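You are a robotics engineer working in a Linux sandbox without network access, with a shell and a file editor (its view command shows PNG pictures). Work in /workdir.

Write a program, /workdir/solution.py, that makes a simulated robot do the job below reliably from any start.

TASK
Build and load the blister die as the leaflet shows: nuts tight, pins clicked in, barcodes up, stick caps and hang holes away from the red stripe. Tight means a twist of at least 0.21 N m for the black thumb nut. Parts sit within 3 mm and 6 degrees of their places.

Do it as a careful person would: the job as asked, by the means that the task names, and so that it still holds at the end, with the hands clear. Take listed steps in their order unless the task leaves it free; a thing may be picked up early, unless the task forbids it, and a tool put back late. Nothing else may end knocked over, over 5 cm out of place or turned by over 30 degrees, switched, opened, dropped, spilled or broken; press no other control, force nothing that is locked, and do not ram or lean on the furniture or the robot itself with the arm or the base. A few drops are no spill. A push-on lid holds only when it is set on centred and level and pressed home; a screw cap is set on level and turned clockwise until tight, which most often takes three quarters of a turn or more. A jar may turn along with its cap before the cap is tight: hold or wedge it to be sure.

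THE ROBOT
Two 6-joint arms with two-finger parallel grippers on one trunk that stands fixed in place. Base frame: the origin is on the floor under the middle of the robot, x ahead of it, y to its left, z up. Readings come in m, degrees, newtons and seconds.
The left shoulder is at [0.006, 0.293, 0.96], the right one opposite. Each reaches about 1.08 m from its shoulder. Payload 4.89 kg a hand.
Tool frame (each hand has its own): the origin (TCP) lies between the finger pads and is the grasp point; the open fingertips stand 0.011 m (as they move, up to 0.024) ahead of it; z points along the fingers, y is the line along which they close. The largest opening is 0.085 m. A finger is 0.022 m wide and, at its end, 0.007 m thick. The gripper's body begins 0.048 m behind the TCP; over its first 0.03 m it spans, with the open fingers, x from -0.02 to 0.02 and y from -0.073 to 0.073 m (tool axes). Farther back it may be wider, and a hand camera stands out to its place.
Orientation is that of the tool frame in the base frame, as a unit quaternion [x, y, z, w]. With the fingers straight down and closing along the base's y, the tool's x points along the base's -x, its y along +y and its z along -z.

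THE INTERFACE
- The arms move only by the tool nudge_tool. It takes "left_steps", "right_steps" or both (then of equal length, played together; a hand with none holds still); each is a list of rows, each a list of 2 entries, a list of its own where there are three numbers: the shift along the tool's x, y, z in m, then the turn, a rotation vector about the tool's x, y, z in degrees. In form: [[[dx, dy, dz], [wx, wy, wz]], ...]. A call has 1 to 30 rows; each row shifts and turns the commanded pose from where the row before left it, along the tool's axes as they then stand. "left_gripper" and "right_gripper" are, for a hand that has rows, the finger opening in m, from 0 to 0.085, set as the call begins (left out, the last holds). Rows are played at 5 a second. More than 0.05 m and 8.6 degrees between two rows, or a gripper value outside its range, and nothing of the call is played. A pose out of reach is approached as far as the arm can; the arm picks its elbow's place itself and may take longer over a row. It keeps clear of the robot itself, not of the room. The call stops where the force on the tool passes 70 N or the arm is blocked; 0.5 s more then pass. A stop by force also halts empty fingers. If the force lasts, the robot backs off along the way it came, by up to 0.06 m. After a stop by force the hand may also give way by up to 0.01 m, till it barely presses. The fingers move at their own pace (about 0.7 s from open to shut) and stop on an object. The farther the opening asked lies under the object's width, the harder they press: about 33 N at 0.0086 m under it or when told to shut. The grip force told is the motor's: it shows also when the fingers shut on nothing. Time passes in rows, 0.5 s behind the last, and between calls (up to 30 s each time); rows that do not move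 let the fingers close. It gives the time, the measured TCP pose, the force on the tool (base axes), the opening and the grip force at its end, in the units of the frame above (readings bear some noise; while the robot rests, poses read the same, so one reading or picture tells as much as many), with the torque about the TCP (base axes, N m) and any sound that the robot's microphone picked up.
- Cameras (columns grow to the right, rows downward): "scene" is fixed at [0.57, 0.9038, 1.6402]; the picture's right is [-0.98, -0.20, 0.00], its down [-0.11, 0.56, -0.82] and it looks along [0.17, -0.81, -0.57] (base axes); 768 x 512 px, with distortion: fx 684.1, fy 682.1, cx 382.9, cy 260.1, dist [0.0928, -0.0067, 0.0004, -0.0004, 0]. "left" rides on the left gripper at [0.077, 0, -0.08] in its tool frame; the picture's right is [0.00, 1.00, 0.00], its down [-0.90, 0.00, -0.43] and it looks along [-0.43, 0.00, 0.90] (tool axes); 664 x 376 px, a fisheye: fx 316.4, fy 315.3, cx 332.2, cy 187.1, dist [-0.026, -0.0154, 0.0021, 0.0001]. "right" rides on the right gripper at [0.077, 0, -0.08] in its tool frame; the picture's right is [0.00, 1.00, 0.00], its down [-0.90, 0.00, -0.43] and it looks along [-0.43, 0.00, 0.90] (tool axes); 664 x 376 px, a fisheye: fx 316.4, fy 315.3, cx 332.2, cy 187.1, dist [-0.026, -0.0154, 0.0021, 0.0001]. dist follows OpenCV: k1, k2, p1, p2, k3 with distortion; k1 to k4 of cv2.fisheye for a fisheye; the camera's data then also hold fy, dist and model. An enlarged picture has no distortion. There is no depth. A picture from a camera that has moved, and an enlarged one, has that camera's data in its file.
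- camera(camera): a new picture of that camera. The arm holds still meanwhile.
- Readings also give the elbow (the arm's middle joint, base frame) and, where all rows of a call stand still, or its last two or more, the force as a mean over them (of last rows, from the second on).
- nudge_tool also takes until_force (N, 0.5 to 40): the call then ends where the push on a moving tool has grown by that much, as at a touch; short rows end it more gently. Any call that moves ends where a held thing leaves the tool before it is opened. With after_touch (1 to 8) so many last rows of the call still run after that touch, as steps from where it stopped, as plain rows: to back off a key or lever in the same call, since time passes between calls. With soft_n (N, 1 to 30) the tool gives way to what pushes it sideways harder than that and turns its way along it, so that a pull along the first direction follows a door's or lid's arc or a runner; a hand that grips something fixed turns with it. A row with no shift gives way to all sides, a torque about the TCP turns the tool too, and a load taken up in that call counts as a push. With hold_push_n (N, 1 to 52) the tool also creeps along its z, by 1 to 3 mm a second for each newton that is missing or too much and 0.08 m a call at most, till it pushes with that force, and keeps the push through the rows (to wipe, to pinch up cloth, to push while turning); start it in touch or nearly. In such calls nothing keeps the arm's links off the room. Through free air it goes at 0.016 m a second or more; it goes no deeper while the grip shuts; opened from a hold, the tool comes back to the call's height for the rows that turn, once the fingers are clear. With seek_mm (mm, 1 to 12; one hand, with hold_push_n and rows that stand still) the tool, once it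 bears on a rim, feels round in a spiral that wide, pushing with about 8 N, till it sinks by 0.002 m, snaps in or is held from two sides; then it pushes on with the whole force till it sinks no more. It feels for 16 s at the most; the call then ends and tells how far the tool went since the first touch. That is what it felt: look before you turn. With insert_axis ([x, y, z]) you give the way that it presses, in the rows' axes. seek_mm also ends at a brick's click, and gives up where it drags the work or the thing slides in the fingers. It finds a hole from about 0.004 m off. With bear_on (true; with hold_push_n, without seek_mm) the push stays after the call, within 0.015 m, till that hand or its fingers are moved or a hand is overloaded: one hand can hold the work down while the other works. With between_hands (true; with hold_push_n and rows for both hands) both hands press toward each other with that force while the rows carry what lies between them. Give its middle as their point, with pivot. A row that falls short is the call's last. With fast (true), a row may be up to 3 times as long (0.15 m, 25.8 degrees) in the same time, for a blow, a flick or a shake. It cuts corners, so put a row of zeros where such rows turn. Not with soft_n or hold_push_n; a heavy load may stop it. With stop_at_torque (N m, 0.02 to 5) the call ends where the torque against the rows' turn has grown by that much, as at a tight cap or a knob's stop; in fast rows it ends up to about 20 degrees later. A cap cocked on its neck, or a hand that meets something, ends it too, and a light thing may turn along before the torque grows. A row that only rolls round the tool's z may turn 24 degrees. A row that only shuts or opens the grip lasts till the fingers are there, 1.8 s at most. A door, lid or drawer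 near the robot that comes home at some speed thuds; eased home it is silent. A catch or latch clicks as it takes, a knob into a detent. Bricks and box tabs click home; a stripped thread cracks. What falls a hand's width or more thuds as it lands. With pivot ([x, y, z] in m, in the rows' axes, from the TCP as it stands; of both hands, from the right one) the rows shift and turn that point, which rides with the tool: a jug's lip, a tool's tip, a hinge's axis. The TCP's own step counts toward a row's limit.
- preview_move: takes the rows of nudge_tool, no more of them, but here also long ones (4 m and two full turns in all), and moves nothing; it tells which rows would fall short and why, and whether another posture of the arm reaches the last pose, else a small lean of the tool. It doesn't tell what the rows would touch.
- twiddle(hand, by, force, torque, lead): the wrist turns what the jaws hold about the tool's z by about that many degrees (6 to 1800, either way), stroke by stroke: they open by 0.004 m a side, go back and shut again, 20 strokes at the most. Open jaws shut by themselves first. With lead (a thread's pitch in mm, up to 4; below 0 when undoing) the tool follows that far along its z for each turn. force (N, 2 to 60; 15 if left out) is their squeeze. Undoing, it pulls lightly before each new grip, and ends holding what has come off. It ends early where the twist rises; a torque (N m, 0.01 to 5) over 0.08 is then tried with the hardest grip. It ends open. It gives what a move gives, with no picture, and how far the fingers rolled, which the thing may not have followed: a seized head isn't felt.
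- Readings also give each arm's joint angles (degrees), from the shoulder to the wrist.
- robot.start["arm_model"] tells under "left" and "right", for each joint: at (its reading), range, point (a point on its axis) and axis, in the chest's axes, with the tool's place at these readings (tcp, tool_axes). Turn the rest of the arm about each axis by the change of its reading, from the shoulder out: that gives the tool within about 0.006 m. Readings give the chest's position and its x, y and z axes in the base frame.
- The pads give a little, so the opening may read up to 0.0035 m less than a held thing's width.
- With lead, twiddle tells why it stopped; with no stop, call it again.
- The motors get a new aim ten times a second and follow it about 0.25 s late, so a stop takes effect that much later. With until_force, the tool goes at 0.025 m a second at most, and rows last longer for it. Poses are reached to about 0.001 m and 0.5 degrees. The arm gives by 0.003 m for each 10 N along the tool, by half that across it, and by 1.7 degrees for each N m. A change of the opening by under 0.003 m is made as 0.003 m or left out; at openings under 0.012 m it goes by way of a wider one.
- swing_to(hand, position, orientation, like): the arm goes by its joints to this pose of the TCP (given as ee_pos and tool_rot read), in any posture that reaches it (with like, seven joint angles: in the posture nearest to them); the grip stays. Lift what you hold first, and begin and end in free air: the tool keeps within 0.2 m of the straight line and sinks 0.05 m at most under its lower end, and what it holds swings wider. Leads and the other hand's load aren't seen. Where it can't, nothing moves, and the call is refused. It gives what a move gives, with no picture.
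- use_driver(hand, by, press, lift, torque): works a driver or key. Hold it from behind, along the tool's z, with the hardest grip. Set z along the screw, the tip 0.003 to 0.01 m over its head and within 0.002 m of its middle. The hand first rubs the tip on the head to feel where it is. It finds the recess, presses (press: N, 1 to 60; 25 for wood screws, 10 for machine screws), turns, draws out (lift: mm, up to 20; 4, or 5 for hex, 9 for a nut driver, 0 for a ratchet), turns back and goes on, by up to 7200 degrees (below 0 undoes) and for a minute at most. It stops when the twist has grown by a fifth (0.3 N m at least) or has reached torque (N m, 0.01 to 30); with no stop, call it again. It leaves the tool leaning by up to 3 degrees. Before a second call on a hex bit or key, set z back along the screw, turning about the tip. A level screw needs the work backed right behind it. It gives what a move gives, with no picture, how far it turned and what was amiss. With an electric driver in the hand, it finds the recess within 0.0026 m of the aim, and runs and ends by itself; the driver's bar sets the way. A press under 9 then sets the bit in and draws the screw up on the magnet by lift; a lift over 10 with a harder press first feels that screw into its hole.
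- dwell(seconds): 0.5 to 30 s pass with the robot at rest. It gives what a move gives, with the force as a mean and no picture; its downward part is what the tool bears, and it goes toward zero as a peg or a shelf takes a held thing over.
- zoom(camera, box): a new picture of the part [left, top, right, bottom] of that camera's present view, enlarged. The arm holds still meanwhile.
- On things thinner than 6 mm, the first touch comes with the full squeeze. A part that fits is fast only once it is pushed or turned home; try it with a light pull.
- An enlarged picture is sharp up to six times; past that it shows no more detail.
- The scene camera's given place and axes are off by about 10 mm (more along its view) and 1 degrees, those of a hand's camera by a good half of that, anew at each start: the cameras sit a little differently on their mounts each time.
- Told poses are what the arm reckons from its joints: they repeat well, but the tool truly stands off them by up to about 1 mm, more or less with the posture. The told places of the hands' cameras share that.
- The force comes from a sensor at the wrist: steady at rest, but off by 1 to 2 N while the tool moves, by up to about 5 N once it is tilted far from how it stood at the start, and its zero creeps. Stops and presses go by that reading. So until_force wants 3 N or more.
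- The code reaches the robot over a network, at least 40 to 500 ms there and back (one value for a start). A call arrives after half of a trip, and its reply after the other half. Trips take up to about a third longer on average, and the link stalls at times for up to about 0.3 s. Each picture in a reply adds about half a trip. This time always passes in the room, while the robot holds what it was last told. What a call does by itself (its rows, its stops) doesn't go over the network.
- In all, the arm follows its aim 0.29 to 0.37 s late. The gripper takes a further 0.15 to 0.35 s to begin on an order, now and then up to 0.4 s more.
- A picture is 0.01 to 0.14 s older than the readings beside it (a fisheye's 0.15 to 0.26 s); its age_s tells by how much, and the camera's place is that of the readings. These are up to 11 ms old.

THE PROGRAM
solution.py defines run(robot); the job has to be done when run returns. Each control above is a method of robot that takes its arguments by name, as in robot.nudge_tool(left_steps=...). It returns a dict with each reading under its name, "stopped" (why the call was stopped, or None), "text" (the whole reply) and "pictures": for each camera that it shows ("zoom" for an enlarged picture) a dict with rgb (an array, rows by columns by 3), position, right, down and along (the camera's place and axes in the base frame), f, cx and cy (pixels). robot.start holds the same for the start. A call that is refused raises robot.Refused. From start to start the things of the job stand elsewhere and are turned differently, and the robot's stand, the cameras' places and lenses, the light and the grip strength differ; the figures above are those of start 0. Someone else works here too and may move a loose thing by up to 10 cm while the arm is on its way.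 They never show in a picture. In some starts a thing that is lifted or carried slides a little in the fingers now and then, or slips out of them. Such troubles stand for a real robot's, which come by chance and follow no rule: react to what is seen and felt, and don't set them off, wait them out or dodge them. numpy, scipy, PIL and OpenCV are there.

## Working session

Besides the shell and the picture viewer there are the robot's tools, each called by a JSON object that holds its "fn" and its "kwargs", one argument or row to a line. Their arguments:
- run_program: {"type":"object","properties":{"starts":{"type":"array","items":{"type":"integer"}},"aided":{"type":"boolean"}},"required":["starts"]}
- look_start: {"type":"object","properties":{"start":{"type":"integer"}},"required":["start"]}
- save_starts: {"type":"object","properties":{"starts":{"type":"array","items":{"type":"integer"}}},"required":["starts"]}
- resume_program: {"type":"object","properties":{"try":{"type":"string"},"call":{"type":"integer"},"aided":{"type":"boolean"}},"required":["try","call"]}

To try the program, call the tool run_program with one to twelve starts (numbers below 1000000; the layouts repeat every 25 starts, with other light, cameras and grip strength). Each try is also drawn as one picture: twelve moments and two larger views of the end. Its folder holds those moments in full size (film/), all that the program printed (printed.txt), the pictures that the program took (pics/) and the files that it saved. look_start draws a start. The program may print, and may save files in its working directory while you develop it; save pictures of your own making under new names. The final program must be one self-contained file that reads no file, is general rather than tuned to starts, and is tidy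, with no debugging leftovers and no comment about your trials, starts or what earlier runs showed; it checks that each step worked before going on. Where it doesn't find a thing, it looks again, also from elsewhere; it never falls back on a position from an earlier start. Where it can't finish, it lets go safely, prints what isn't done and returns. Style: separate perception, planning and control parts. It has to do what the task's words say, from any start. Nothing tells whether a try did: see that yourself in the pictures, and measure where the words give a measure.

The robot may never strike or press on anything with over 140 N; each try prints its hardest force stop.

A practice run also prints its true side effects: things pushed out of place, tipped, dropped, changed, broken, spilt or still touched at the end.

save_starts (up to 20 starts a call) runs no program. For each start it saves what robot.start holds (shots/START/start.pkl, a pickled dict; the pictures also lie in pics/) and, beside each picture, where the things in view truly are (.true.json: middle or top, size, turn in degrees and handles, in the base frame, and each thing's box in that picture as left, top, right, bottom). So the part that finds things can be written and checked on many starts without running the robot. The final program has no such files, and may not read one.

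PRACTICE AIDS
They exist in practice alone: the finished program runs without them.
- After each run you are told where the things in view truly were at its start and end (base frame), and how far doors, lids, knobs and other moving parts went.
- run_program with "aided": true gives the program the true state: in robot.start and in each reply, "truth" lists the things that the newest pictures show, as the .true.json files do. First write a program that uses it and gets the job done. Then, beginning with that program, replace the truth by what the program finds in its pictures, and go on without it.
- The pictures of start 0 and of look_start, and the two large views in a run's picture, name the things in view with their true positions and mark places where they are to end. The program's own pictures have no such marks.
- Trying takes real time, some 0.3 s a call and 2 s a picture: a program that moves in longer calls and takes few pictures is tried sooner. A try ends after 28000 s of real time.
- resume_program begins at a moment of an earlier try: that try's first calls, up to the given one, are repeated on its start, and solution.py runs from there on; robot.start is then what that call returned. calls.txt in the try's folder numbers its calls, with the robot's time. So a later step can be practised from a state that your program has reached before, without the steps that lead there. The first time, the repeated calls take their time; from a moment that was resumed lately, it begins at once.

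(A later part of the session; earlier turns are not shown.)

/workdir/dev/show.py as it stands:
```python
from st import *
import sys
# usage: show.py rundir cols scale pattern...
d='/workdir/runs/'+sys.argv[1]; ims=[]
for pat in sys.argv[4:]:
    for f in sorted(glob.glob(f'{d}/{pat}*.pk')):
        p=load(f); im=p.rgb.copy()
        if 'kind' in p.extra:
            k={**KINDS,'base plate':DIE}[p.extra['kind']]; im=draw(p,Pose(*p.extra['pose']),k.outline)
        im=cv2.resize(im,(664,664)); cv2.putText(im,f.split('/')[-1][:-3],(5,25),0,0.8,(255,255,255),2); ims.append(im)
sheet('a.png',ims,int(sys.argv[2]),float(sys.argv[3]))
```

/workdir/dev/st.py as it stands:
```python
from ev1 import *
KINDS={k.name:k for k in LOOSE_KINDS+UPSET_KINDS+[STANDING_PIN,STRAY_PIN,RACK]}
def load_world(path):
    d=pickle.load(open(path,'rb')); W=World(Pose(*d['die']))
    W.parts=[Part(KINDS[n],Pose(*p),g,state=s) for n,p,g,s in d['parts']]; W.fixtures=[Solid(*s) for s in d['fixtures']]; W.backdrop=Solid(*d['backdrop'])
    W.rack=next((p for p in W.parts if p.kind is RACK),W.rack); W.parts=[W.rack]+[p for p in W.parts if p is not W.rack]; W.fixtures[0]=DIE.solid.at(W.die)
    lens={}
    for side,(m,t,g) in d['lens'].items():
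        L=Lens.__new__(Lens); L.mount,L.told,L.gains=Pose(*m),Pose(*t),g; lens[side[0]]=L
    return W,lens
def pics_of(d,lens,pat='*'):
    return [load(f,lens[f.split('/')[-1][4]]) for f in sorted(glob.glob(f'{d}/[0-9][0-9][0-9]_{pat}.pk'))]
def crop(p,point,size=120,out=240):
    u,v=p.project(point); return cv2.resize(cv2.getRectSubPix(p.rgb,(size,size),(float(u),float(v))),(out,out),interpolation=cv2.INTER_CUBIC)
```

{"fn": "run_program", "kwargs": {
  "starts": [213,215,216,217,219,223,227,237,230,235]
}}

```text
start 213: the program ran to its end; ended at 1728 s after 1076 calls; force stops 0; side effects: none; picture: runs/034_start213/film.png
truly, at the start (base frame, m): nest board middle [0.862, 0.141, 0.765], turned -100.0 degrees; riser bar middle [0.649, 0.167, 0.752], turned 5.0 degrees; trial blister middle [0.664, -0.415, 0.755], turned -76.0 degrees; trial glue stick middle [0.677, -0.74, 0.752], turned 38.0 degrees; trial card middle [0.853, -0.403, 0.758], turned -80.0 degrees; riser bar middle [0.701, 0.025, 0.752], turned -5.0 degrees; trial blister middle [0.629, -0.551, 0.755], turned 164.0 degrees; trial glue stick middle [0.797, -0.641, 0.752], turned -19.0 degrees; trial card middle [0.821, -0.517, 0.758], turned -77.0 degrees; guide pin middle [0.913, -0.142, 0.746], turned 60.0 degrees; guide pin middle [0.601, -0.003, 0.746], turned 72.0 degrees; guide pin middle [0.933, -0.035, 0.746], turned -101.0 degrees; guide pin middle [0.917, -0.271, 0.746], turned -85.0 degrees; guide pin middle [0.711, -0.519, 0.746], turned -83.0 degrees; guide pin middle [0.851, -0.055, 0.746], turned 80.0 degrees; black thumb nut middle [0.705, 0.154, 0.748], turned 136.0 degrees
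truly, at the end (base frame, m): nest board middle [0.812, -0.2, 0.781], turned -90.0 degrees; riser bar middle [0.805, -0.304, 0.764], turned -90.0 degrees; trial blister middle [0.805, -0.236, 0.772], turned -90.0 degrees; trial glue stick middle [0.677, -0.74, 0.752], turned 38.0 degrees; trial card middle [0.853, -0.403, 0.758], turned -80.0 degrees; riser bar middle [0.805, -0.095, 0.764], turned -90.0 degrees; trial blister middle [0.627, -0.549, 0.755], turned 166.0 degrees; trial glue stick middle [0.797, -0.641, 0.752], turned -19.0 degrees; trial card middle [0.821, -0.517, 0.758], turned -77.0 degrees; guide pin middle [0.761, -0.2, 0.792], turned 149.0 degrees; guide pin middle [0.761, -0.128, 0.792], turned 139.0 degrees; guide pin middle [0.887, -0.236, 0.792], turned 64.0 degrees; guide pin middle [0.888, -0.164, 0.793], turned 115.0 degrees; guide pin middle [0.76, -0.271, 0.792], turned 124.0 degrees; guide pin middle [0.851, -0.2, 0.792], turned 8.0 degrees; black thumb nut middle [0.805, -0.304, 0.794], turned 101.0 degrees
Trying again: the right arm was stopped in row 2 (right hand): the held thing left the tool; the commanded pose is now the m
Trying again: the right arm was stopped in row 8 (right hand): the held thing left the tool; the commanded pose is now the m
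Trying again: a blister has slipped out of the fingers
Giving up: no blister could be taken
Not done: blister 2 of 2, glue stick 1 of 2, glue stick 2 of 2, card 1 of 2, card 2 of 2

start 215: the program ran to its end; ended at 1272 s after 897 calls; force stops 0; side effects: none; picture: runs/034_start215/film.png
truly, at the start (base frame, m): nest board middle [0.879, 0.154, 0.765], turned -74.0 degrees; riser bar middle [0.606, 0.093, 0.752], turned -1.0 degrees; trial blister middle [0.66, -0.379, 0.755], turned 106.0 degrees; trial glue stick middle [0.847, -0.69, 0.752], turned -93.0 degrees; trial card middle [0.905, -0.444, 0.758], turned -83.0 degrees; riser bar middle [0.693, 0.085, 0.752], turned 5.0 degrees; trial blister middle [0.741, -0.472, 0.755], turned -92.0 degrees; trial glue stick middle [0.711, -0.564, 0.752], turned -72.0 degrees; trial card middle [0.885, -0.567, 0.758], turned -105.0 degrees; guide pin middle [0.735, -0.062, 0.746], turned 133.0 degrees; guide pin middle [0.947, -0.333, 0.746], turned -83.0 degrees; guide pin middle [0.635, -0.013, 0.746], turned 147.0 degrees; guide pin middle [0.71, -0.155, 0.746], turned 69.0 degrees; guide pin middle [0.714, -0.272, 0.746], turned 93.0 degrees; guide pin middle [0.64, -0.056, 0.746], turned -178.0 degrees; black thumb nut middle [0.702, -0.112, 0.748], turned 47.0 degrees
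truly, at the end (base frame, m): nest board middle [0.812, -0.201, 0.781], turned -90.0 degrees; riser bar middle [0.806, -0.304, 0.764], turned -90.0 degrees; trial blister middle [0.806, -0.165, 0.772], turned 90.0 degrees; trial glue stick middle [0.806, -0.236, 0.772], turned -90.0 degrees; trial card middle [0.805, -0.165, 0.788], turned -90.0 degrees; riser bar middle [0.806, -0.096, 0.764], turned -90.0 degrees; trial blister middle [0.806, -0.237, 0.772], turned -90.0 degrees; trial glue stick middle [0.807, -0.165, 0.772], turned -90.0 degrees; trial card middle [0.805, -0.237, 0.788], turned -90.0 degrees; guide pin middle [0.761, -0.201, 0.793], turned 105.0 degrees; guide pin middle [0.888, -0.165, 0.792], turned 108.0 degrees; guide pin middle [0.851, -0.201, 0.793], turned 54.0 degrees; guide pin middle [0.761, -0.272, 0.792], turned -91.0 degrees; guide pin middle [0.761, -0.129, 0.792], turned 115.0 degrees; guide pin middle [0.888, -0.236, 0.792], turned 112.0 degrees; black thumb nut middle [0.805, -0.304, 0.794], turned 29.0 degrees
Done: the die is built and loaded.

start 216: the program ran to its end; ended at 1600 s after 937 calls; force stops 0; side effects: none; picture: runs/034_start216/film.png
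truly, at the start (base frame, m): nest board middle [0.949, 0.132, 0.765], turned -74.0 degrees; riser bar middle [0.681, 0.115, 0.752], turned -17.0 degrees; trial blister middle [0.741, -0.394, 0.755], turned -85.0 degrees; trial glue stick middle [0.737, -0.552, 0.752], turned 106.0 degrees; trial card middle [0.903, -0.406, 0.758], turned -88.0 degrees; riser bar middle [0.756, 0.134, 0.752], turned 5.0 degrees; trial blister middle [0.733, -0.467, 0.755], turned -91.0 degrees; trial glue stick middle [0.707, -0.687, 0.752], turned 134.0 degrees; trial card middle [0.991, -0.546, 0.758], turned -92.0 degrees; guide pin middle [0.688, 0.012, 0.746], turned -1.0 degrees; guide pin middle [0.734, -0.28, 0.746], turned 140.0 degrees; guide pin middle [0.748, -0.076, 0.746], turned -53.0 degrees; guide pin middle [0.64, -0.185, 0.746], turned 129.0 degrees; guide pin middle [0.779, -0.336, 0.746], turned -2.0 degrees; guide pin middle [0.982, -0.483, 0.746], turned 126.0 degrees; black thumb nut middle [0.818, -0.054, 0.748], turned 47.0 degrees
truly, at the end (base frame, m): nest board middle [0.861, -0.2, 0.781], turned -90.0 degrees; riser bar middle [0.855, -0.305, 0.764], turned -90.0 degrees; trial blister middle [0.856, -0.237, 0.772], turned -90.0 degrees; trial glue stick middle [0.858, -0.175, 0.764], turned -90.0 degrees; trial card middle [0.903, -0.406, 0.758], turned -88.0 degrees; riser bar middle [0.856, -0.097, 0.764], turned -90.0 degrees; trial blister middle [0.733, -0.467, 0.755], turned -90.0 degrees; trial glue stick middle [0.856, -0.237, 0.772], turned -90.0 degrees; trial card middle [0.991, -0.546, 0.758], turned -92.0 degrees; guide pin middle [0.81, -0.272, 0.792], turned 162.0 degrees; guide pin middle [0.937, -0.237, 0.792], turned 175.0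 degrees; guide pin middle [0.9, -0.201, 0.792], turned 134.0 degrees; guide pin middle [0.937, -0.165, 0.792], turned 147.0 degrees; guide pin middle [0.811, -0.128, 0.792], turned -168.0 degrees; guide pin middle [0.81, -0.2, 0.793], turned 114.0 degrees; black thumb nut middle [0.855, -0.096, 0.794], turned 115.0 degrees
Trying again: the fingers didn't shut on a blister as they should
Trying again: a glue stick doesn't sit where it should
Giving up: no glue stick can be reached
Not done: glue stick 2 of 2, card 1 of 2, card 2 of 2

start 217: the program ran to its end; ended at 1370 s after 965 calls; force stops 0; side effects: none; picture: runs/034_start217/film.png
truly, at the start (base frame, m): nest board middle [0.911, 0.154, 0.765], turned -93.0 degrees; riser bar middle [0.664, 0.121, 0.752], turned -1.0 degrees; trial blister middle [0.76, -0.374, 0.755], turned 80.0 degrees; trial glue stick middle [0.864, -0.644, 0.752], turned 166.0 degrees; trial card middle [0.925, -0.434, 0.758], turned -89.0 degrees; riser bar middle [0.75, 0.227, 0.752], turned 162.0 degrees; trial blister middle [0.772, -0.536, 0.755], turned 84.0 degrees; trial glue stick middle [0.657, -0.387, 0.752], turned -178.0 degrees; trial card middle [0.938, -0.528, 0.758], turned -87.0 degrees; guide pin middle [0.671, -0.018, 0.746], turned 119.0 degrees; guide pin middle [0.747, -0.166, 0.746], turned 76.0 degrees; guide pin middle [0.795, -0.043, 0.746], turned -104.0 degrees; guide pin middle [0.756, -0.015, 0.746], turned -55.0 degrees; guide pin middle [0.762, -0.219, 0.746], turned -170.0 degrees; guide pin middle [0.921, -0.367, 0.746], turned 156.0 degrees; black thumb nut middle [0.757, 0.033, 0.748], turned 3.0 degrees
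truly, at the end (base frame, m): nest board middle [0.86, -0.199, 0.781], turned -90.0 degrees; riser bar middle [0.855, -0.304, 0.764], turned -90.0 degrees; trial blister middle [0.854, -0.235, 0.772], turned 90.0 degrees; trial glue stick middle [0.857, -0.164, 0.772], turned -89.0 degrees; trial card middle [0.855, -0.164, 0.788], turned -90.0 degrees; riser bar middle [0.854, -0.096, 0.764], turned 90.0 degrees; trial blister middle [0.855, -0.164, 0.772], turned 91.0 degrees; trial glue stick middle [0.856, -0.236, 0.772], turned -90.0 degrees; trial card middle [0.855, -0.236, 0.788], turned -90.0 degrees; guide pin middle [0.899, -0.199, 0.792], turned 121.0 degrees; guide pin middle [0.936, -0.235, 0.792], turned 149.0 degrees; guide pin middle [0.936, -0.163, 0.792], turned 176.0 degrees; guide pin middle [0.81, -0.271, 0.792], turned 80.0 degrees; guide pin middle [0.809, -0.128, 0.792], turned 178.0 degrees; guide pin middle [0.809, -0.199, 0.792], turned 129.0 degrees; black thumb nut middle [0.855, -0.304, 0.794], turned -19.0 degrees
Trying again: the right arm fell short of its aim
Trying again: a card doesn't go into its nest
Done: the die is built and loaded.

start 219: the program ran to its end; ended at 1496 s after 901 calls; force stops 0; side effects: none; picture: runs/034_start219/film.png
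truly, at the start (base frame, m): nest board middle [0.924, 0.145, 0.765], turned -79.0 degrees; riser bar middle [0.696, 0.1, 0.752], turned -1.0 degrees; trial blister middle [0.77, -0.399, 0.755], turned -81.0 degrees; trial glue stick middle [0.703, -0.581, 0.752], turned -117.0 degrees; trial card middle [0.96, -0.424, 0.758], turned -61.0 degrees; riser bar middle [0.748, 0.066, 0.752], turned -1.0 degrees; trial blister middle [0.727, -0.492, 0.755], turned -102.0 degrees; trial glue stick middle [0.947, -0.621, 0.752], turned -101.0 degrees; trial card middle [0.908, -0.537, 0.758], turned -85.0 degrees; guide pin middle [0.788, -0.064, 0.746], turned 58.0 degrees; guide pin middle [0.688, -0.017, 0.746], turned -147.0 degrees; guide pin middle [0.91, -0.328, 0.746], turned 176.0 degrees; guide pin middle [0.651, -0.352, 0.746], turned -151.0 degrees; guide pin middle [1.024, -0.33, 0.746], turned -142.0 degrees; guide pin middle [0.872, -0.018, 0.746], turned -77.0 degrees; black thumb nut middle [0.757, -0.152, 0.748], turned 126.0 degrees
truly, at the end (base frame, m): nest board middle [0.862, -0.2, 0.781], turned -90.0 degrees; riser bar middle [0.855, -0.304, 0.764], turned -90.0 degrees; trial blister middle [0.855, -0.164, 0.772], turned -90.0 degrees; trial glue stick middle [0.856, -0.235, 0.772], turned -90.0 degrees; trial card middle [0.855, -0.164, 0.788], turned -90.0 degrees; riser bar middle [0.856, -0.096, 0.764], turned -90.0 degrees; trial blister middle [0.856, -0.236, 0.772], turned -90.0 degrees; trial glue stick middle [0.856, -0.163, 0.772], turned -90.0 degrees; trial card middle [0.856, -0.236, 0.788], turned -90.0 degrees; guide pin middle [0.937, -0.236, 0.792], turned 63.0 degrees; guide pin middle [0.901, -0.2, 0.792], turned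 153.0 degrees; guide pin middle [0.811, -0.2, 0.792], turned -167.0 degrees; guide pin middle [0.937, -0.164, 0.792], turned -103.0 degrees; guide pin middle [0.811, -0.128, 0.792], turned 163.0 degrees; guide pin middle [0.811, -0.272, 0.792], turned 56.0 degrees; black thumb nut middle [0.855, -0.096, 0.794], turned 143.0 degrees
Done: the die is built and loaded.

start 223: the program ran to its end; ended at 1349 s after 898 calls; force stops 0; side effects: none; picture: runs/034_start223/film.png
truly, at the start (base frame, m): nest board middle [0.923, 0.148, 0.765], turned -94.0 degrees; riser bar middle [0.697, 0.095, 0.752], turned -6.0 degrees; trial blister middle [0.987, -0.689, 0.755], turned 109.0 degrees; trial glue stick middle [0.733, -0.587, 0.752], turned -97.0 degrees; trial card middle [0.954, -0.403, 0.758], turned -116.0 degrees; riser bar middle [0.762, 0.177, 0.752], turned 1.0 degrees; trial blister middle [0.762, -0.502, 0.755], turned -97.0 degrees; trial glue stick middle [0.781, -0.705, 0.752], turned 8.0 degrees; trial card middle [0.929, -0.527, 0.758], turned -87.0 degrees; guide pin middle [0.759, 0.043, 0.746], turned -96.0 degrees; guide pin middle [0.775, -0.337, 0.746], turned 72.0 degrees; guide pin middle [0.788, -0.006, 0.746], turned 127.0 degrees; guide pin middle [0.778, -0.406, 0.746], turned 113.0 degrees; guide pin middle [0.848, -0.395, 0.746], turned -79.0 degrees; guide pin middle [0.672, -0.435, 0.746], turned -162.0 degrees; black thumb nut middle [0.909, -0.061, 0.748], turned 66.0 degrees
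truly, at the end (base frame, m): nest board middle [0.862, -0.201, 0.781], turned -90.0 degrees; riser bar middle [0.855, -0.304, 0.764], turned -90.0 degrees; trial blister middle [0.856, -0.165, 0.772], turned 90.0 degrees; trial glue stick middle [0.855, -0.237, 0.772], turned -91.0 degrees; trial card middle [0.856, -0.237, 0.788], turned -90.0 degrees; riser bar middle [0.856, -0.097, 0.764], turned -90.0 degrees; trial blister middle [0.855, -0.238, 0.772], turned -90.0 degrees; trial glue stick middle [0.855, -0.165, 0.772], turned -90.0 degrees; trial card middle [0.855, -0.165, 0.788], turned -90.0 degrees; guide pin middle [0.811, -0.129, 0.792], turned 177.0 degrees; guide pin middle [0.938, -0.165, 0.792], turned 3.0 degrees; guide pin middle [0.937, -0.237, 0.792], turned 91.0 degrees; guide pin middle [0.811, -0.201, 0.792], turned 115.0 degrees; guide pin middle [0.81, -0.272, 0.793], turned 157.0 degrees; guide pin middle [0.901, -0.201, 0.792], turned 164.0 degrees; black thumb nut middle [0.855, -0.096, 0.794], turned 110.0 degrees
Trying again: the right arm fell short of its aim
Done: the die is built and loaded.

start 227: the program ran to its end; ended at 1485 s after 1049 calls; force stops 0; side effects: none; picture: runs/034_start227/film.png
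truly, at the start (base frame, m): nest board middle [0.838, 0.086, 0.765], turned -97.0 degrees; riser bar middle [0.627, 0.047, 0.752], turned 23.0 degrees; trial blister middle [0.7, -0.458, 0.755], turned -92.0 degrees; trial glue stick middle [0.712, -0.603, 0.752], turned -86.0 degrees; trial card middle [0.891, -0.438, 0.758], turned -80.0 degrees; riser bar middle [0.7, 0.08, 0.752], turned 0.0 degrees; trial blister middle [0.736, -0.539, 0.755], turned -85.0 degrees; trial glue stick middle [0.795, -0.715, 0.752], turned -152.0 degrees; trial card middle [0.953, -0.59, 0.758], turned -80.0 degrees; guide pin middle [0.963, -0.122, 0.746], turned 76.0 degrees; guide pin middle [0.699, -0.033, 0.746], turned 75.0 degrees; guide pin middle [0.599, -0.103, 0.746], turned -130.0 degrees; guide pin middle [0.928, -0.268, 0.746], turned -27.0 degrees; guide pin middle [0.646, -0.387, 0.746], turned -50.0 degrees; guide pin middle [0.709, -0.168, 0.746], turned 155.0 degrees; black thumb nut middle [0.711, -0.105, 0.748], turned 45.0 degrees
truly, at the end (base frame, m): nest board middle [0.812, -0.25, 0.781], turned -90.0 degrees; riser bar middle [0.806, -0.146, 0.764], turned -90.0 degrees; trial blister middle [0.805, -0.285, 0.772], turned -90.0 degrees; trial glue stick middle [0.806, -0.285, 0.772], turned -91.0 degrees; trial card middle [0.806, -0.285, 0.788], turned -90.0 degrees; riser bar middle [0.805, -0.354, 0.764], turned -90.0 degrees; trial blister middle [0.805, -0.214, 0.772], turned -90.0 degrees; trial glue stick middle [0.807, -0.215, 0.772], turned -91.0 degrees; trial card middle [0.805, -0.214, 0.788], turned -90.0 degrees; guide pin middle [0.888, -0.286, 0.792], turned 113.0 degrees; guide pin middle [0.762, -0.178, 0.792], turned -162.0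 degrees; guide pin middle [0.761, -0.25, 0.792], turned -5.0 degrees; guide pin middle [0.761, -0.322, 0.792], turned 136.0 degrees; guide pin middle [0.888, -0.214, 0.792], turned 109.0 degrees; guide pin middle [0.851, -0.25, 0.792], turned 179.0 degrees; black thumb nut middle [0.805, -0.146, 0.794], turned 89.0 degrees
Trying again: the right arm fell short of its aim
Trying again: a standing guide pin has slipped out of the fingers
Trying again: a glue stick doesn't go into its nest
Done: the die is built and loaded.

start 237: the program ran to its end; ended at 1447 s after 1101 calls; force stops 0; side effects: none; picture: runs/034_start237/film.png
truly, at the start (base frame, m): nest board middle [0.851, 0.06, 0.765], turned -90.0 degrees; riser bar middle [0.663, 0.142, 0.752], turned 144.0 degrees; trial blister middle [0.854, -0.737, 0.755], turned -115.0 degrees; trial glue stick middle [0.702, -0.735, 0.752], turned -21.0 degrees; trial card middle [0.787, -0.494, 0.758], turned -99.0 degrees; riser bar middle [0.668, -0.036, 0.752], turned 32.0 degrees; trial blister middle [0.637, -0.536, 0.755], turned -172.0 degrees; trial glue stick middle [0.672, -0.402, 0.752], turned -77.0 degrees; trial card middle [0.847, -0.596, 0.758], turned -95.0 degrees; guide pin middle [0.583, -0.014, 0.746], turned 72.0 degrees; guide pin middle [0.748, -0.108, 0.746], turned 64.0 degrees; guide pin middle [0.845, -0.4, 0.746], turned 79.0 degrees; guide pin middle [0.939, -0.381, 0.746], turned 175.0 degrees; guide pin middle [0.96, -0.239, 0.746], turned -36.0 degrees; guide pin middle [0.695, -0.247, 0.746], turned 75.0 degrees; black thumb nut middle [0.705, -0.173, 0.748], turned 39.0 degrees
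truly, at the end (base frame, m): nest board middle [0.811, -0.25, 0.781], turned -90.0 degrees; riser bar middle [0.804, -0.354, 0.764], turned 90.0 degrees; trial blister middle [0.804, -0.287, 0.772], turned -90.0 degrees; trial glue stick middle [0.805, -0.214, 0.772], turned -90.0 degrees; trial card middle [0.805, -0.286, 0.788], turned -90.0 degrees; riser bar middle [0.806, -0.147, 0.764], turned 90.0 degrees; trial blister middle [0.805, -0.214, 0.772], turned -90.0 degrees; trial glue stick middle [0.805, -0.287, 0.772], turned -90.0 degrees; trial card middle [0.805, -0.214, 0.788], turned -90.0 degrees; guide pin middle [0.76, -0.322, 0.792], turned -164.0 degrees; guide pin middle [0.85, -0.25, 0.793], turned 168.0 degrees; guide pin middle [0.887, -0.286, 0.792], turned 153.0 degrees; guide pin middle [0.887, -0.214, 0.792], turned -129.0 degrees; guide pin middle [0.76, -0.179, 0.792], turned 165.0 degrees; guide pin middle [0.76, -0.25, 0.792], turned 167.0 degrees; black thumb nut middle [0.805, -0.354, 0.794], turned 37.0 degrees
Trying again: the right arm was stopped in row 27 (right hand): the held thing left the tool; the commanded pose is now the 
Trying again: the right arm was stopped in row 15 (right hand): the held thing left the tool; the commanded pose is now the 
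Trying again: a guide pin doesn't find its hole in the board
Done: the die is built and loaded.

start 230: the program ran to its end; ended at 1622 s after 1038 calls; force stops 0; side effects: none; picture: runs/034_start230/film.png
truly, at the start (base frame, m): nest board middle [0.89, 0.103, 0.765], turned -116.0 degrees; riser bar middle [0.64, 0.08, 0.752], turned 0.0 degrees; trial blister middle [0.667, -0.471, 0.755], turned -89.0 degrees; trial glue stick middle [0.719, -0.584, 0.752], turned -16.0 degrees; trial card middle [0.935, -0.488, 0.758], turned -100.0 degrees; riser bar middle [0.903, -0.083, 0.752], turned -87.0 degrees; trial blister middle [0.878, -0.751, 0.755], turned 107.0 degrees; trial glue stick middle [0.712, -0.399, 0.752], turned -90.0 degrees; trial card middle [0.957, -0.601, 0.758], turned -73.0 degrees; guide pin middle [0.696, -0.179, 0.746], turned 55.0 degrees; guide pin middle [0.691, 0.121, 0.746], turned 39.0 degrees; guide pin middle [0.946, -0.306, 0.746], turned 109.0 degrees; guide pin middle [0.705, -0.232, 0.746], turned -104.0 degrees; guide pin middle [0.669, -0.088, 0.746], turned 163.0 degrees; guide pin middle [0.609, -0.415, 0.746], turned -127.0 degrees; black thumb nut middle [0.704, 0.03, 0.748], turned 75.0 degrees
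truly, at the end (base frame, m): nest board middle [0.811, -0.25, 0.781], turned -90.0 degrees; riser bar middle [0.805, -0.355, 0.764], turned -90.0 degrees; trial blister middle [0.805, -0.287, 0.772], turned -90.0 degrees; trial glue stick middle [0.806, -0.214, 0.772], turned -91.0 degrees; trial card middle [0.805, -0.287, 0.788], turned -90.0 degrees; riser bar middle [0.805, -0.146, 0.764], turned -90.0 degrees; trial blister middle [0.805, -0.214, 0.772], turned 90.0 degrees; trial glue stick middle [0.806, -0.286, 0.772], turned -90.0 degrees; trial card middle [0.806, -0.215, 0.788], turned -90.0 degrees; guide pin middle [0.85, -0.25, 0.792], turned 60.0 degrees; guide pin middle [0.887, -0.286, 0.793], turned 89.0 degrees; guide pin middle [0.76, -0.25, 0.792], turned 63.0 degrees; guide pin middle [0.886, -0.214, 0.792], turned 145.0 degrees; guide pin middle [0.76, -0.322, 0.792], turned -128.0 degrees; guide pin middle [0.759, -0.179, 0.792], turned 142.0 degrees; black thumb nut middle [0.805, -0.354, 0.794], turned 50.0 degrees
Trying again: a guide pin doesn't find its hole in the board
Done: the die is built and loaded.

start 235: the program ran to its end; ended at 1468 s after 980 calls; force stops 0; side effects: none; picture: runs/034_start235/film.png
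truly, at the start (base frame, m): nest board middle [0.891, 0.031, 0.765], turned -74.0 degrees; riser bar middle [0.63, -0.011, 0.752], turned -16.0 degrees; trial blister middle [0.677, -0.488, 0.755], turned -82.0 degrees; trial glue stick middle [0.708, -0.774, 0.752], turned 179.0 degrees; trial card middle [0.844, -0.518, 0.758], turned -74.0 degrees; riser bar middle [0.726, 0.058, 0.752], turned 7.0 degrees; trial blister middle [0.665, -0.622, 0.755], turned 73.0 degrees; trial glue stick middle [0.907, -0.745, 0.752], turned 118.0 degrees; trial card middle [0.848, -0.632, 0.758], turned -91.0 degrees; guide pin middle [0.794, -0.504, 0.746], turned 87.0 degrees; guide pin middle [0.876, -0.164, 0.746], turned 134.0 degrees; guide pin middle [0.713, -0.295, 0.746], turned -171.0 degrees; guide pin middle [0.712, -0.135, 0.746], turned -91.0 degrees; guide pin middle [0.605, -0.228, 0.746], turned 63.0 degrees; guide pin middle [0.706, -0.38, 0.746], turned 95.0 degrees; black thumb nut middle [0.705, -0.216, 0.748], turned -148.0 degrees
truly, at the end (base frame, m): nest board middle [0.812, -0.3, 0.781], turned -90.0 degrees; riser bar middle [0.806, -0.404, 0.764], turned -90.0 degrees; trial blister middle [0.805, -0.264, 0.772], turned -90.0 degrees; trial glue stick middle [0.807, -0.335, 0.772], turned -91.0 degrees; trial card middle [0.806, -0.264, 0.788], turned -90.0 degrees; riser bar middle [0.806, -0.196, 0.764], turned -91.0 degrees; trial blister middle [0.806, -0.336, 0.772], turned 90.0 degrees; trial glue stick middle [0.807, -0.264, 0.772], turned -90.0 degrees; trial card middle [0.805, -0.336, 0.788], turned -90.0 degrees; guide pin middle [0.761, -0.3, 0.792], turned -12.0 degrees; guide pin middle [0.761, -0.371, 0.792], turned 111.0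 degrees; guide pin middle [0.851, -0.3, 0.793], turned -124.0 degrees; guide pin middle [0.761, -0.228, 0.792], turned -163.0 degrees; guide pin middle [0.887, -0.335, 0.792], turned 17.0 degrees; guide pin middle [0.888, -0.264, 0.792], turned 167.0 degrees; black thumb nut middle [0.805, -0.196, 0.794], turned -137.0 degrees
Done: the die is built and loaded.
```

```bash
cd /workdir/runs; grep -n -B22 -A30 "didn't shut on a blister" 034_start216/log.txt | cut -c1-170
```

```text
204-  feel t=1359.0 d=[ 0.5 -0.5  0.4] r=[ 0.1  0.2 -0.1] w=17.7 g=0.0 F=[ 0.8  1.2 -0.5]
205-  shut w=12.0 g=43.8
206-  feel t=1375.1 d=[0.1 0.9 6.7] r=[ 0.  -0.  -0.1] w=12.0 g=43.4 F=[ 1.1  1.8 -0.7]
207-    [1389.2] w=12.0 g=44.1 ['heard: snap']
208-  push held 6.2[-4 2 9] 4.9[1 1 8] 4.0[-3 0 13] 3.7[0 -1 11] 2.4[-0 -0 12] 0.6[0 -1 10] 0.5[0 1 -2] 0.5 True
209-  seen 102 standing guide pin [0.3 0.6 0. ] 0.0 (1.00 1.00)
210-= click_in_pin True 1395.7 pic 102
211-  seen 103 blister [0.2 0.4 0. ] 0.0 (1.00 1.00)
212-  seen 104 blister [-0.3 -0.2  0. ] -0.0 (1.00 1.00)
213-take blister right t=1407.1 pic=104 at [-115. -194.   19.] yaw 5 lean 0 w 50.0 cost 0.0+0.1 
214-  feel t=1410.0 d=[ 0.5 -0.4 -0. ] r=[ 0.2 -0.2  0.2] w=56.4 g=0.2 F=[ 0.8  1.2 -0.7]
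215-  shut w=44.7 g=4.5
216-  feel t=1426.7 d=[ 0.  -0.4  1. ] r=[-0.2 -0.2  0.3] w=44.5 g=4.5 F=[ 0.3  1.1 -0.6]
217-  seen 106 blister [ 0.3 -0.2  0. ] -0.0 (0.71 1.00)
218-= load_blister True 1431.6 pic 106
219-  seen 107 blister [ 0.2 -0.   0. ] 0.0 (1.00 1.00)
220-  seen 108 blister [-0.1  0.2  0. ] 0.0 (1.00 1.00)
221-take blister right t=1443.0 pic=108 at [-122. -266.   19.] yaw -1 lean 0 w 50.0 cost 0.0+0.1 
222-  feel t=1445.8 d=[ 0.5 -0.1 -0.2] r=[-0.2  0.1  0.2] w=56.4 g=0.0 F=[ 1.   1.4 -0.1]
223-  shut w=41.1 g=28.1
224-  forget blister loose [-122. -266.   19.] pic 108
225-  scan blister False pic 111 1468.9
226:Trying again: the fingers didn't shut on a blister as they should
227-recover right [-123. -263.  136.]  False
228-  seen 113 blister [0. 0. 0.] 0.0 (0.00 0.00)
229-  seen 114 blister [-0.3  0.6  0. ] -0.3 (0.61 1.00)
230-  seen 115 blister [-0.3  0.5  0. ] -0.4 (0.60 1.00)
231-= load_blister True 1479.1 pic 115
232-  seen 116 glue stick [-0.1 -0.   0. ] -0.4 (0.84 1.00)
233-  seen 117 glue stick [-0.4  0.1  0. ] 0.0 (0.75 1.00)
234-take glue stick right t=1493.4 pic=117 at [-147. -487.    0.] yaw -136 lean 0 w 24.0 cost 0.0+0.6 
235-  feel t=1496.3 d=[ 0.2 -0.6  0.2] r=[-0.1  0.2  0.1] w=29.9 g=0.1 F=[ 1.   1.5 -0.5]
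236-  shut w=23.9 g=21.3
237-  inward lift [-148. -487.   35.] [-125. -487.   80.]
238-  feel t=1515.2 d=[-0.5 -0.4  0.1] r=[-0.1  0.1 -0. ] w=23.9 g=21.5 F=[ 0.   1.4 -0.7]
239-  seen 119 glue stick [ 2.8 -0.1  0. ] -0.6 (0.89 1.00)
240-= load_stick True 1520.0 pic 119
241-  seen 120 glue stick [-0.2  0.5  0. ] 0.3 (0.90 1.00)
242-  seen 121 glue stick [-0.1 -0.1  0. ] 0.0 (0.75 1.00)
243-take glue stick right t=1534.4 pic=121 at [-117. -351.    0.] yaw -164 lean 0 w 24.0 cost 0.0+0.8 
244-  feel t=1537.2 d=[ 0.1 -0.7 -0.3] r=[ 0.3 -0.3  0.2] w=29.9 g=0.1 F=[ 0.7  1.3 -0.6]
245-  shut w=23.9 g=21.3
246-  feel t=1556.1 d=[ 0.5 -0.5 -0. ] r=[-0.1  0.1 -0. ] w=23.9 g=20.5 F=[ 0.7  1.2 -0.3]
247-  seen 123 glue stick [-0.3 -8.6  0. ] -10.0 (0.30 0.65)
248-  seen 124 glue stick [-0.3 -7.8  0. ] -12.8 (0.28 0.67)
249-  seen 125 glue stick [2.4 1.5 0. ] -0.2 (0.24 0.65)
250-  seen 126 glue stick [ 2.4 -0.8  0. ] 9.4 (0.32 0.67)
251-  seen 127 glue stick [ 1.2 -5.2  0. ] 0.4 (0.32 0.93)
252-  forget glue stick home [ 0. 36. 16.] pic 127
253-  add glue stick [-11.  24.  46.] -1 pic 128
254-  scan glue stick True pic 128 1585.2
255-Trying again: a glue stick doesn't sit where it should
256-recover right [-15.  33. 185.]  False
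```

```bash
cd /workdir/runs; awk '/^= click_in_pin/{buf=""} {buf=buf $0 "\n"} END{printf "%s", buf}' 034_start213/log.txt | cut -c1-150 | head -130
```

```text
= click_in_pin True 1506.6 pic 129
  seen 130 blister [0.2 0.3 0. ] -0.0 (1.00 1.00)
  seen 131 blister [-0.1 -0.2  0. ] 0.0 (1.00 1.00)
take blister right t=1517.3 pic=131 at [-141. -215.   19.] yaw 14 lean 0 w 50.0 cost 0.0+0.1 
  feel t=1519.9 d=[ 0.4  0.  -0. ] r=[-0.4  0.1 -0.4] w=56.4 g=0.0 F=[-1.1 -0.3  0.2]
    [1521.9] w=46.7 g=1.2 ['stopped in row 1 (right hand): the held thing left the tool; the commanded pose is now the']
  shut w=44.3 g=3.2
  feel t=1538.2 d=[-0.2  0.1  0.4] r=[ 0.2 -0.1 -0.1] w=44.3 g=3.5 F=[-0.6 -0.4  0.3]
  seen 133 blister [-0.3  0.6  0. ] -0.1 (0.77 1.00)
= load_blister True 1542.6 pic 133
  seen 134 blister [ 0.7 -0.3  0. ] 0.0 (1.00 1.00)
  seen 135 blister [-0.2 -0.1  0. ] -0.0 (1.00 1.00)
take blister right t=1554.5 pic=135 at [-175. -351.   19.] yaw 74 lean 0 w 50.0 cost 0.0+0.4 
  feel t=1557.0 d=[-0.4 -0.1 -0.6] r=[ 0.3  0.1 -0. ] w=56.4 g=0.0 F=[-0.9 -0.2  0.3]
  shut w=45.1 g=3.4
    [1563.2] w=44.3 g=0.1 ['stopped in row 4 (right hand): the held thing left the tool; the commanded pose is now the']
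Trying again: a blister has slipped out of the fingers
recover right [-176. -351.   92.] load False
  forget blister held [-176. -351.   79.] pic 135
  add blister [-178. -349.   19.] 76 pic 136
  scan blister True pic 136 1573.5
  seen 137 blister [ 0.3 -0.1  0. ] 0.2 (0.64 1.00)
  forget blister loose [-178. -349.   19.] pic 137
  add blister [-178. -349.   19.] 76 pic 138
  scan blister True pic 138 1585.8
  take: plan anew 1585.8 138
  seen 139 blister [0.1 0.  0. ] 0.2 (0.67 1.00)
  forget blister loose [-178. -349.   19.] pic 139
  add blister [-178. -349.   19.] 76 pic 140
  scan blister True pic 140 1598.2
  take: plan anew 1598.2 140
  seen 141 blister [0.1 0.1 0. ] 0.3 (0.74 1.00)
  forget blister loose [-178. -349.   19.] pic 141
  add blister [-178. -349.   19.] 76 pic 142
  scan blister True pic 142 1610.5
  take: plan anew 1610.5 142
  seen 143 blister [ 0.3 -0.1  0. ] 0.3 (0.73 1.00)
  forget blister loose [-178. -349.   19.] pic 143
  add blister [-178. -349.   19.] 76 pic 144
  scan blister True pic 144 1623.0
  take: plan anew 1623.0 144
  seen 145 blister [ 0.3 -0.1  0. ] 0.2 (0.67 1.00)
  forget blister loose [-178. -349.   19.] pic 145
  add blister [-178. -349.   19.] 76 pic 146
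  scan blister True pic 146 1635.7
  take: plan anew 1635.7 146
  seen 147 blister [ 0.3 -0.1  0. ] 0.2 (0.70 1.00)
  forget blister loose [-178. -349.   19.] pic 147
  add blister [-178. -349.   19.] 76 pic 148
  scan blister True pic 148 1647.8
  take: plan anew 1647.8 148
  seen 149 blister [-0.1  0.2  0. ] 0.2 (0.64 1.00)
  forget blister loose [-178. -349.   19.] pic 149
  add blister [-178. -349.   19.] 76 pic 150
  scan blister True pic 150 1659.9
  take: plan anew 1659.9 150
  seen 151 blister [ 0.3 -0.   0. ] 0.2 (0.69 1.00)
  forget blister loose [-178. -349.   19.] pic 151
  add blister [-178. -349.   19.] 76 pic 152
  scan blister True pic 152 1672.0
  take: plan anew 1672.0 152
  seen 153 blister [ 0.2 -0.   0. ] 0.2 (0.71 1.00)
  forget blister loose [-178. -349.   19.] pic 153
  add blister [-178. -349.   19.] 76 pic 154
  scan blister True pic 154 1684.2
  take: plan anew 1684.2 154
  seen 155 blister [0.3 0.  0. ] 0.2 (0.67 1.00)
  forget blister loose [-178. -349.   19.] pic 155
  add blister [-178. -349.   19.] 76 pic 156
  scan blister True pic 156 1696.4
  take: plan anew 1696.4 156
  seen 157 blister [0.4 0.2 0. ] 0.3 (0.75 1.00)
  forget blister loose [-178. -349.   19.] pic 157
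  add blister [-178. -349.   19.] 76 pic 158
  scan blister True pic 158 1708.6
  take: plan anew 1708.6 158
  seen 159 blister [ 0.2 -0.   0. ] 0.2 (0.66 1.00)
  forget blister loose [-178. -349.   19.] pic 159
  add blister [-178. -349.   19.] 76 pic 160
  scan blister True pic 160 1720.9
  take: plan anew 1720.9 160
Giving up: no blister could be taken
recover right [-199. -339.  200.]  False
= load_blister False 1724.4 pic 161
= park True 1727.8 pic 161
Not done: blister 2 of 2, glue stick 1 of 2, glue stick 2 of 2, card 1 of 2, card 2 of 2
```

```bash
cd /workdir/dev; python3 show.py 034_start213 4 0.5 134 135 136 137 139 157 133 130; cp /workdir/out/a.png /workdir/out/b.png; python3 show.py 034_start216 4 0.5 106 107 108 109 110 111 112 113 114 115 123 128
```

```text
(no output)
```

View /workdir/out/b.png

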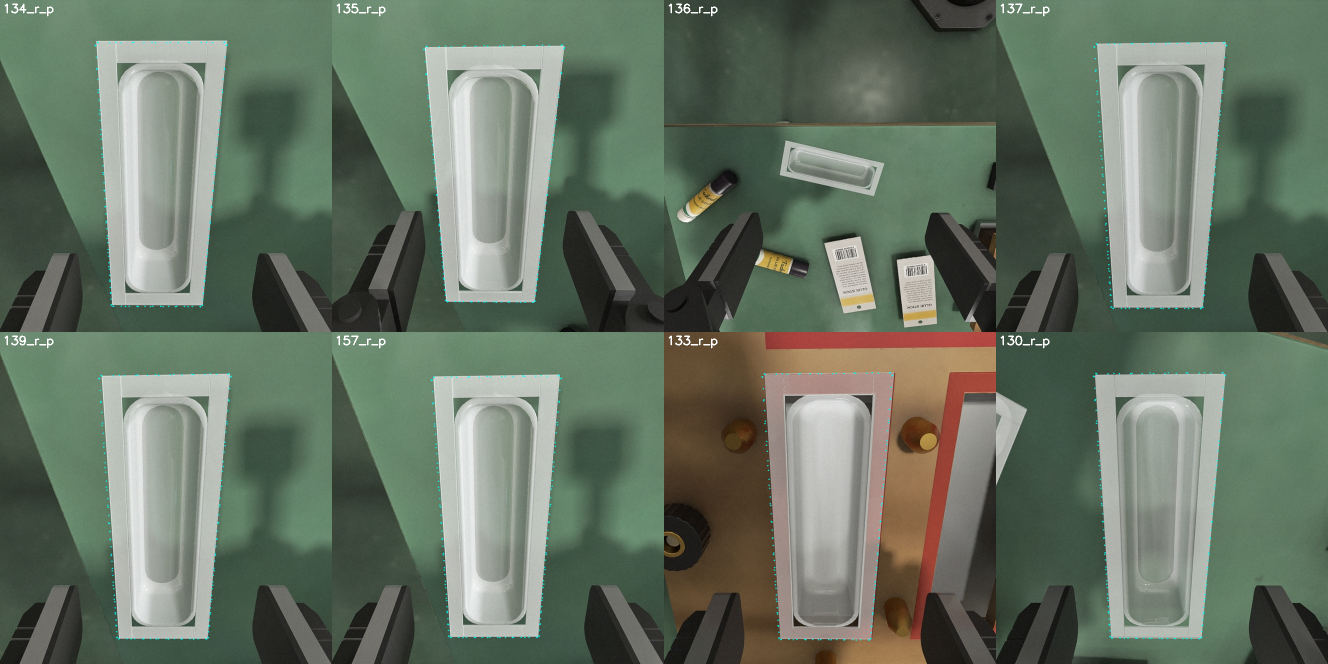

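View /workdir/out/a.png

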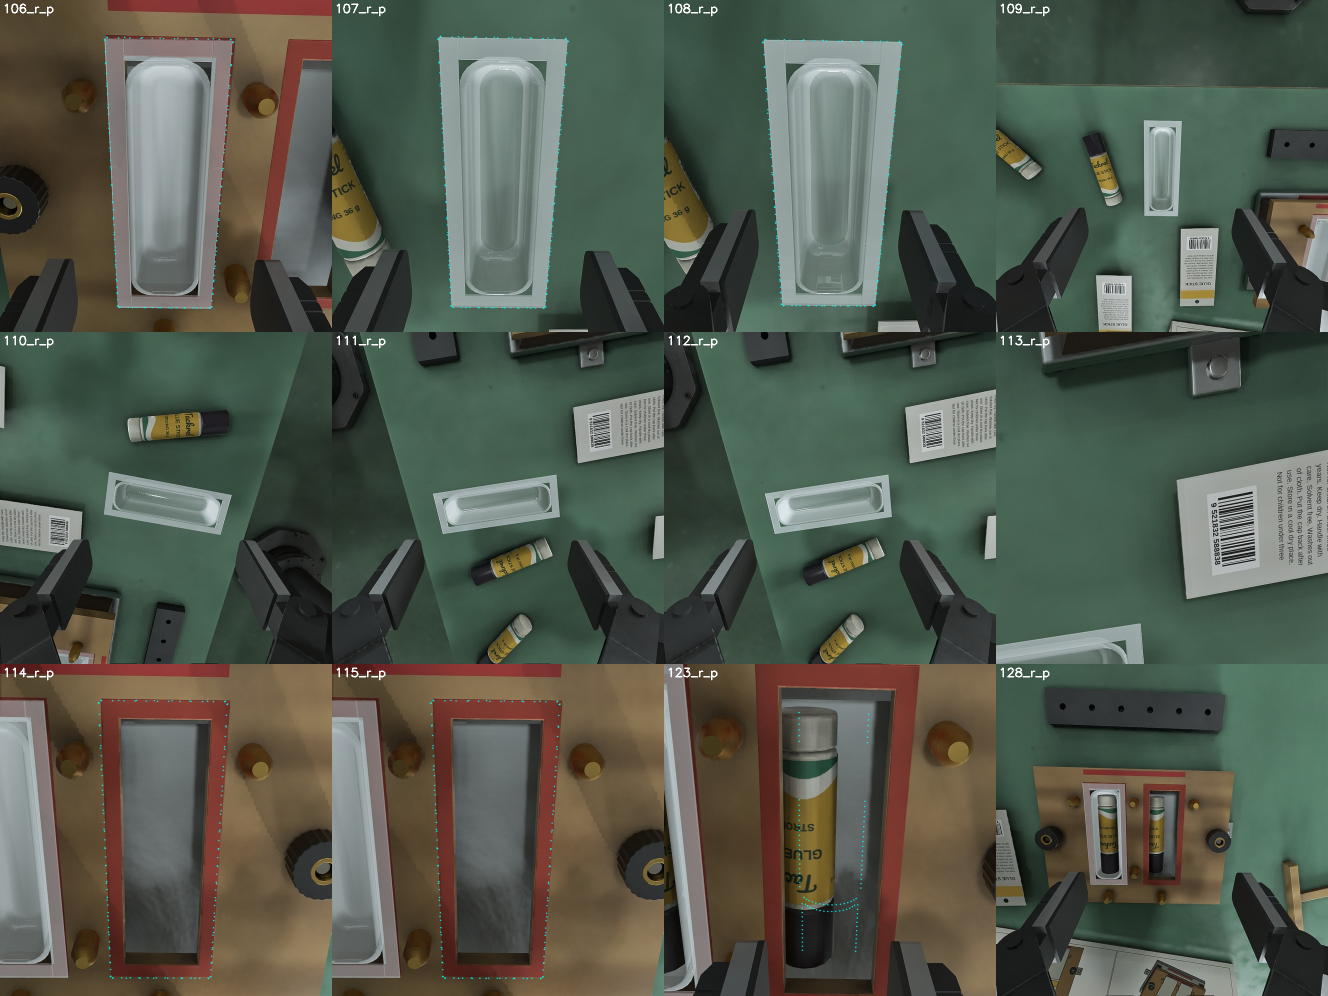

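```bash
cd /workdir/dev; ls; wc -l src/*.py; ls /workdir; ls /workdir/runs 2>/dev/null | tail -20
```

```text
ba.py
bad.sh
base0.py
build.sh
cal1.py
cal2.py
cal3.py
cal4.py
dies.py
dry.py
dry2.py
ev1.py
ev2.py
exp
geo1.py
geo2.py
geo3.py
geo4.py
kin0.py
lib.py
montage.py
names.py
pl1.py
plan_view.py
show.py
shuffle.py
snaps
src
st.py
sub.py
t.py
t10.py
t11.py
t12.py
t13.py
t14.py
t15.py
t16.py
t17.py
t18.py
t19.py
t2.py
t20.py
t21.py
t22.py
t23.py
t3.py
t4.py
t5.py
t6.py
t7.py
t8.py
t9.py
tools.py
    15 src/00_header.py
   208 src/10_geometry.py
   103 src/20_camera.py
   203 src/30_fit.py
   178 src/35_parts.py
   173 src/40_find.py
   220 src/45_world.py
    64 src/50_kin.py
   222 src/55_grips.py
    97 src/57_relay.py
    58 src/60_paths.py
   149 src/70_control.py
   226 src/72_bench.py
   223 src/75_handling.py
   248 src/80_job.py
  2387 total
__pycache__
dev
out
pics
runs
shots
solution.py
start0
032_start201
032_start202
032_start203
032_start204
032_start206
032_start207
032_start209
032_start212
032_start220
033_start212
034_start213
034_start215
034_start216
034_start217
034_start219
034_start223
034_start227
034_start230
034_start235
034_start237
```

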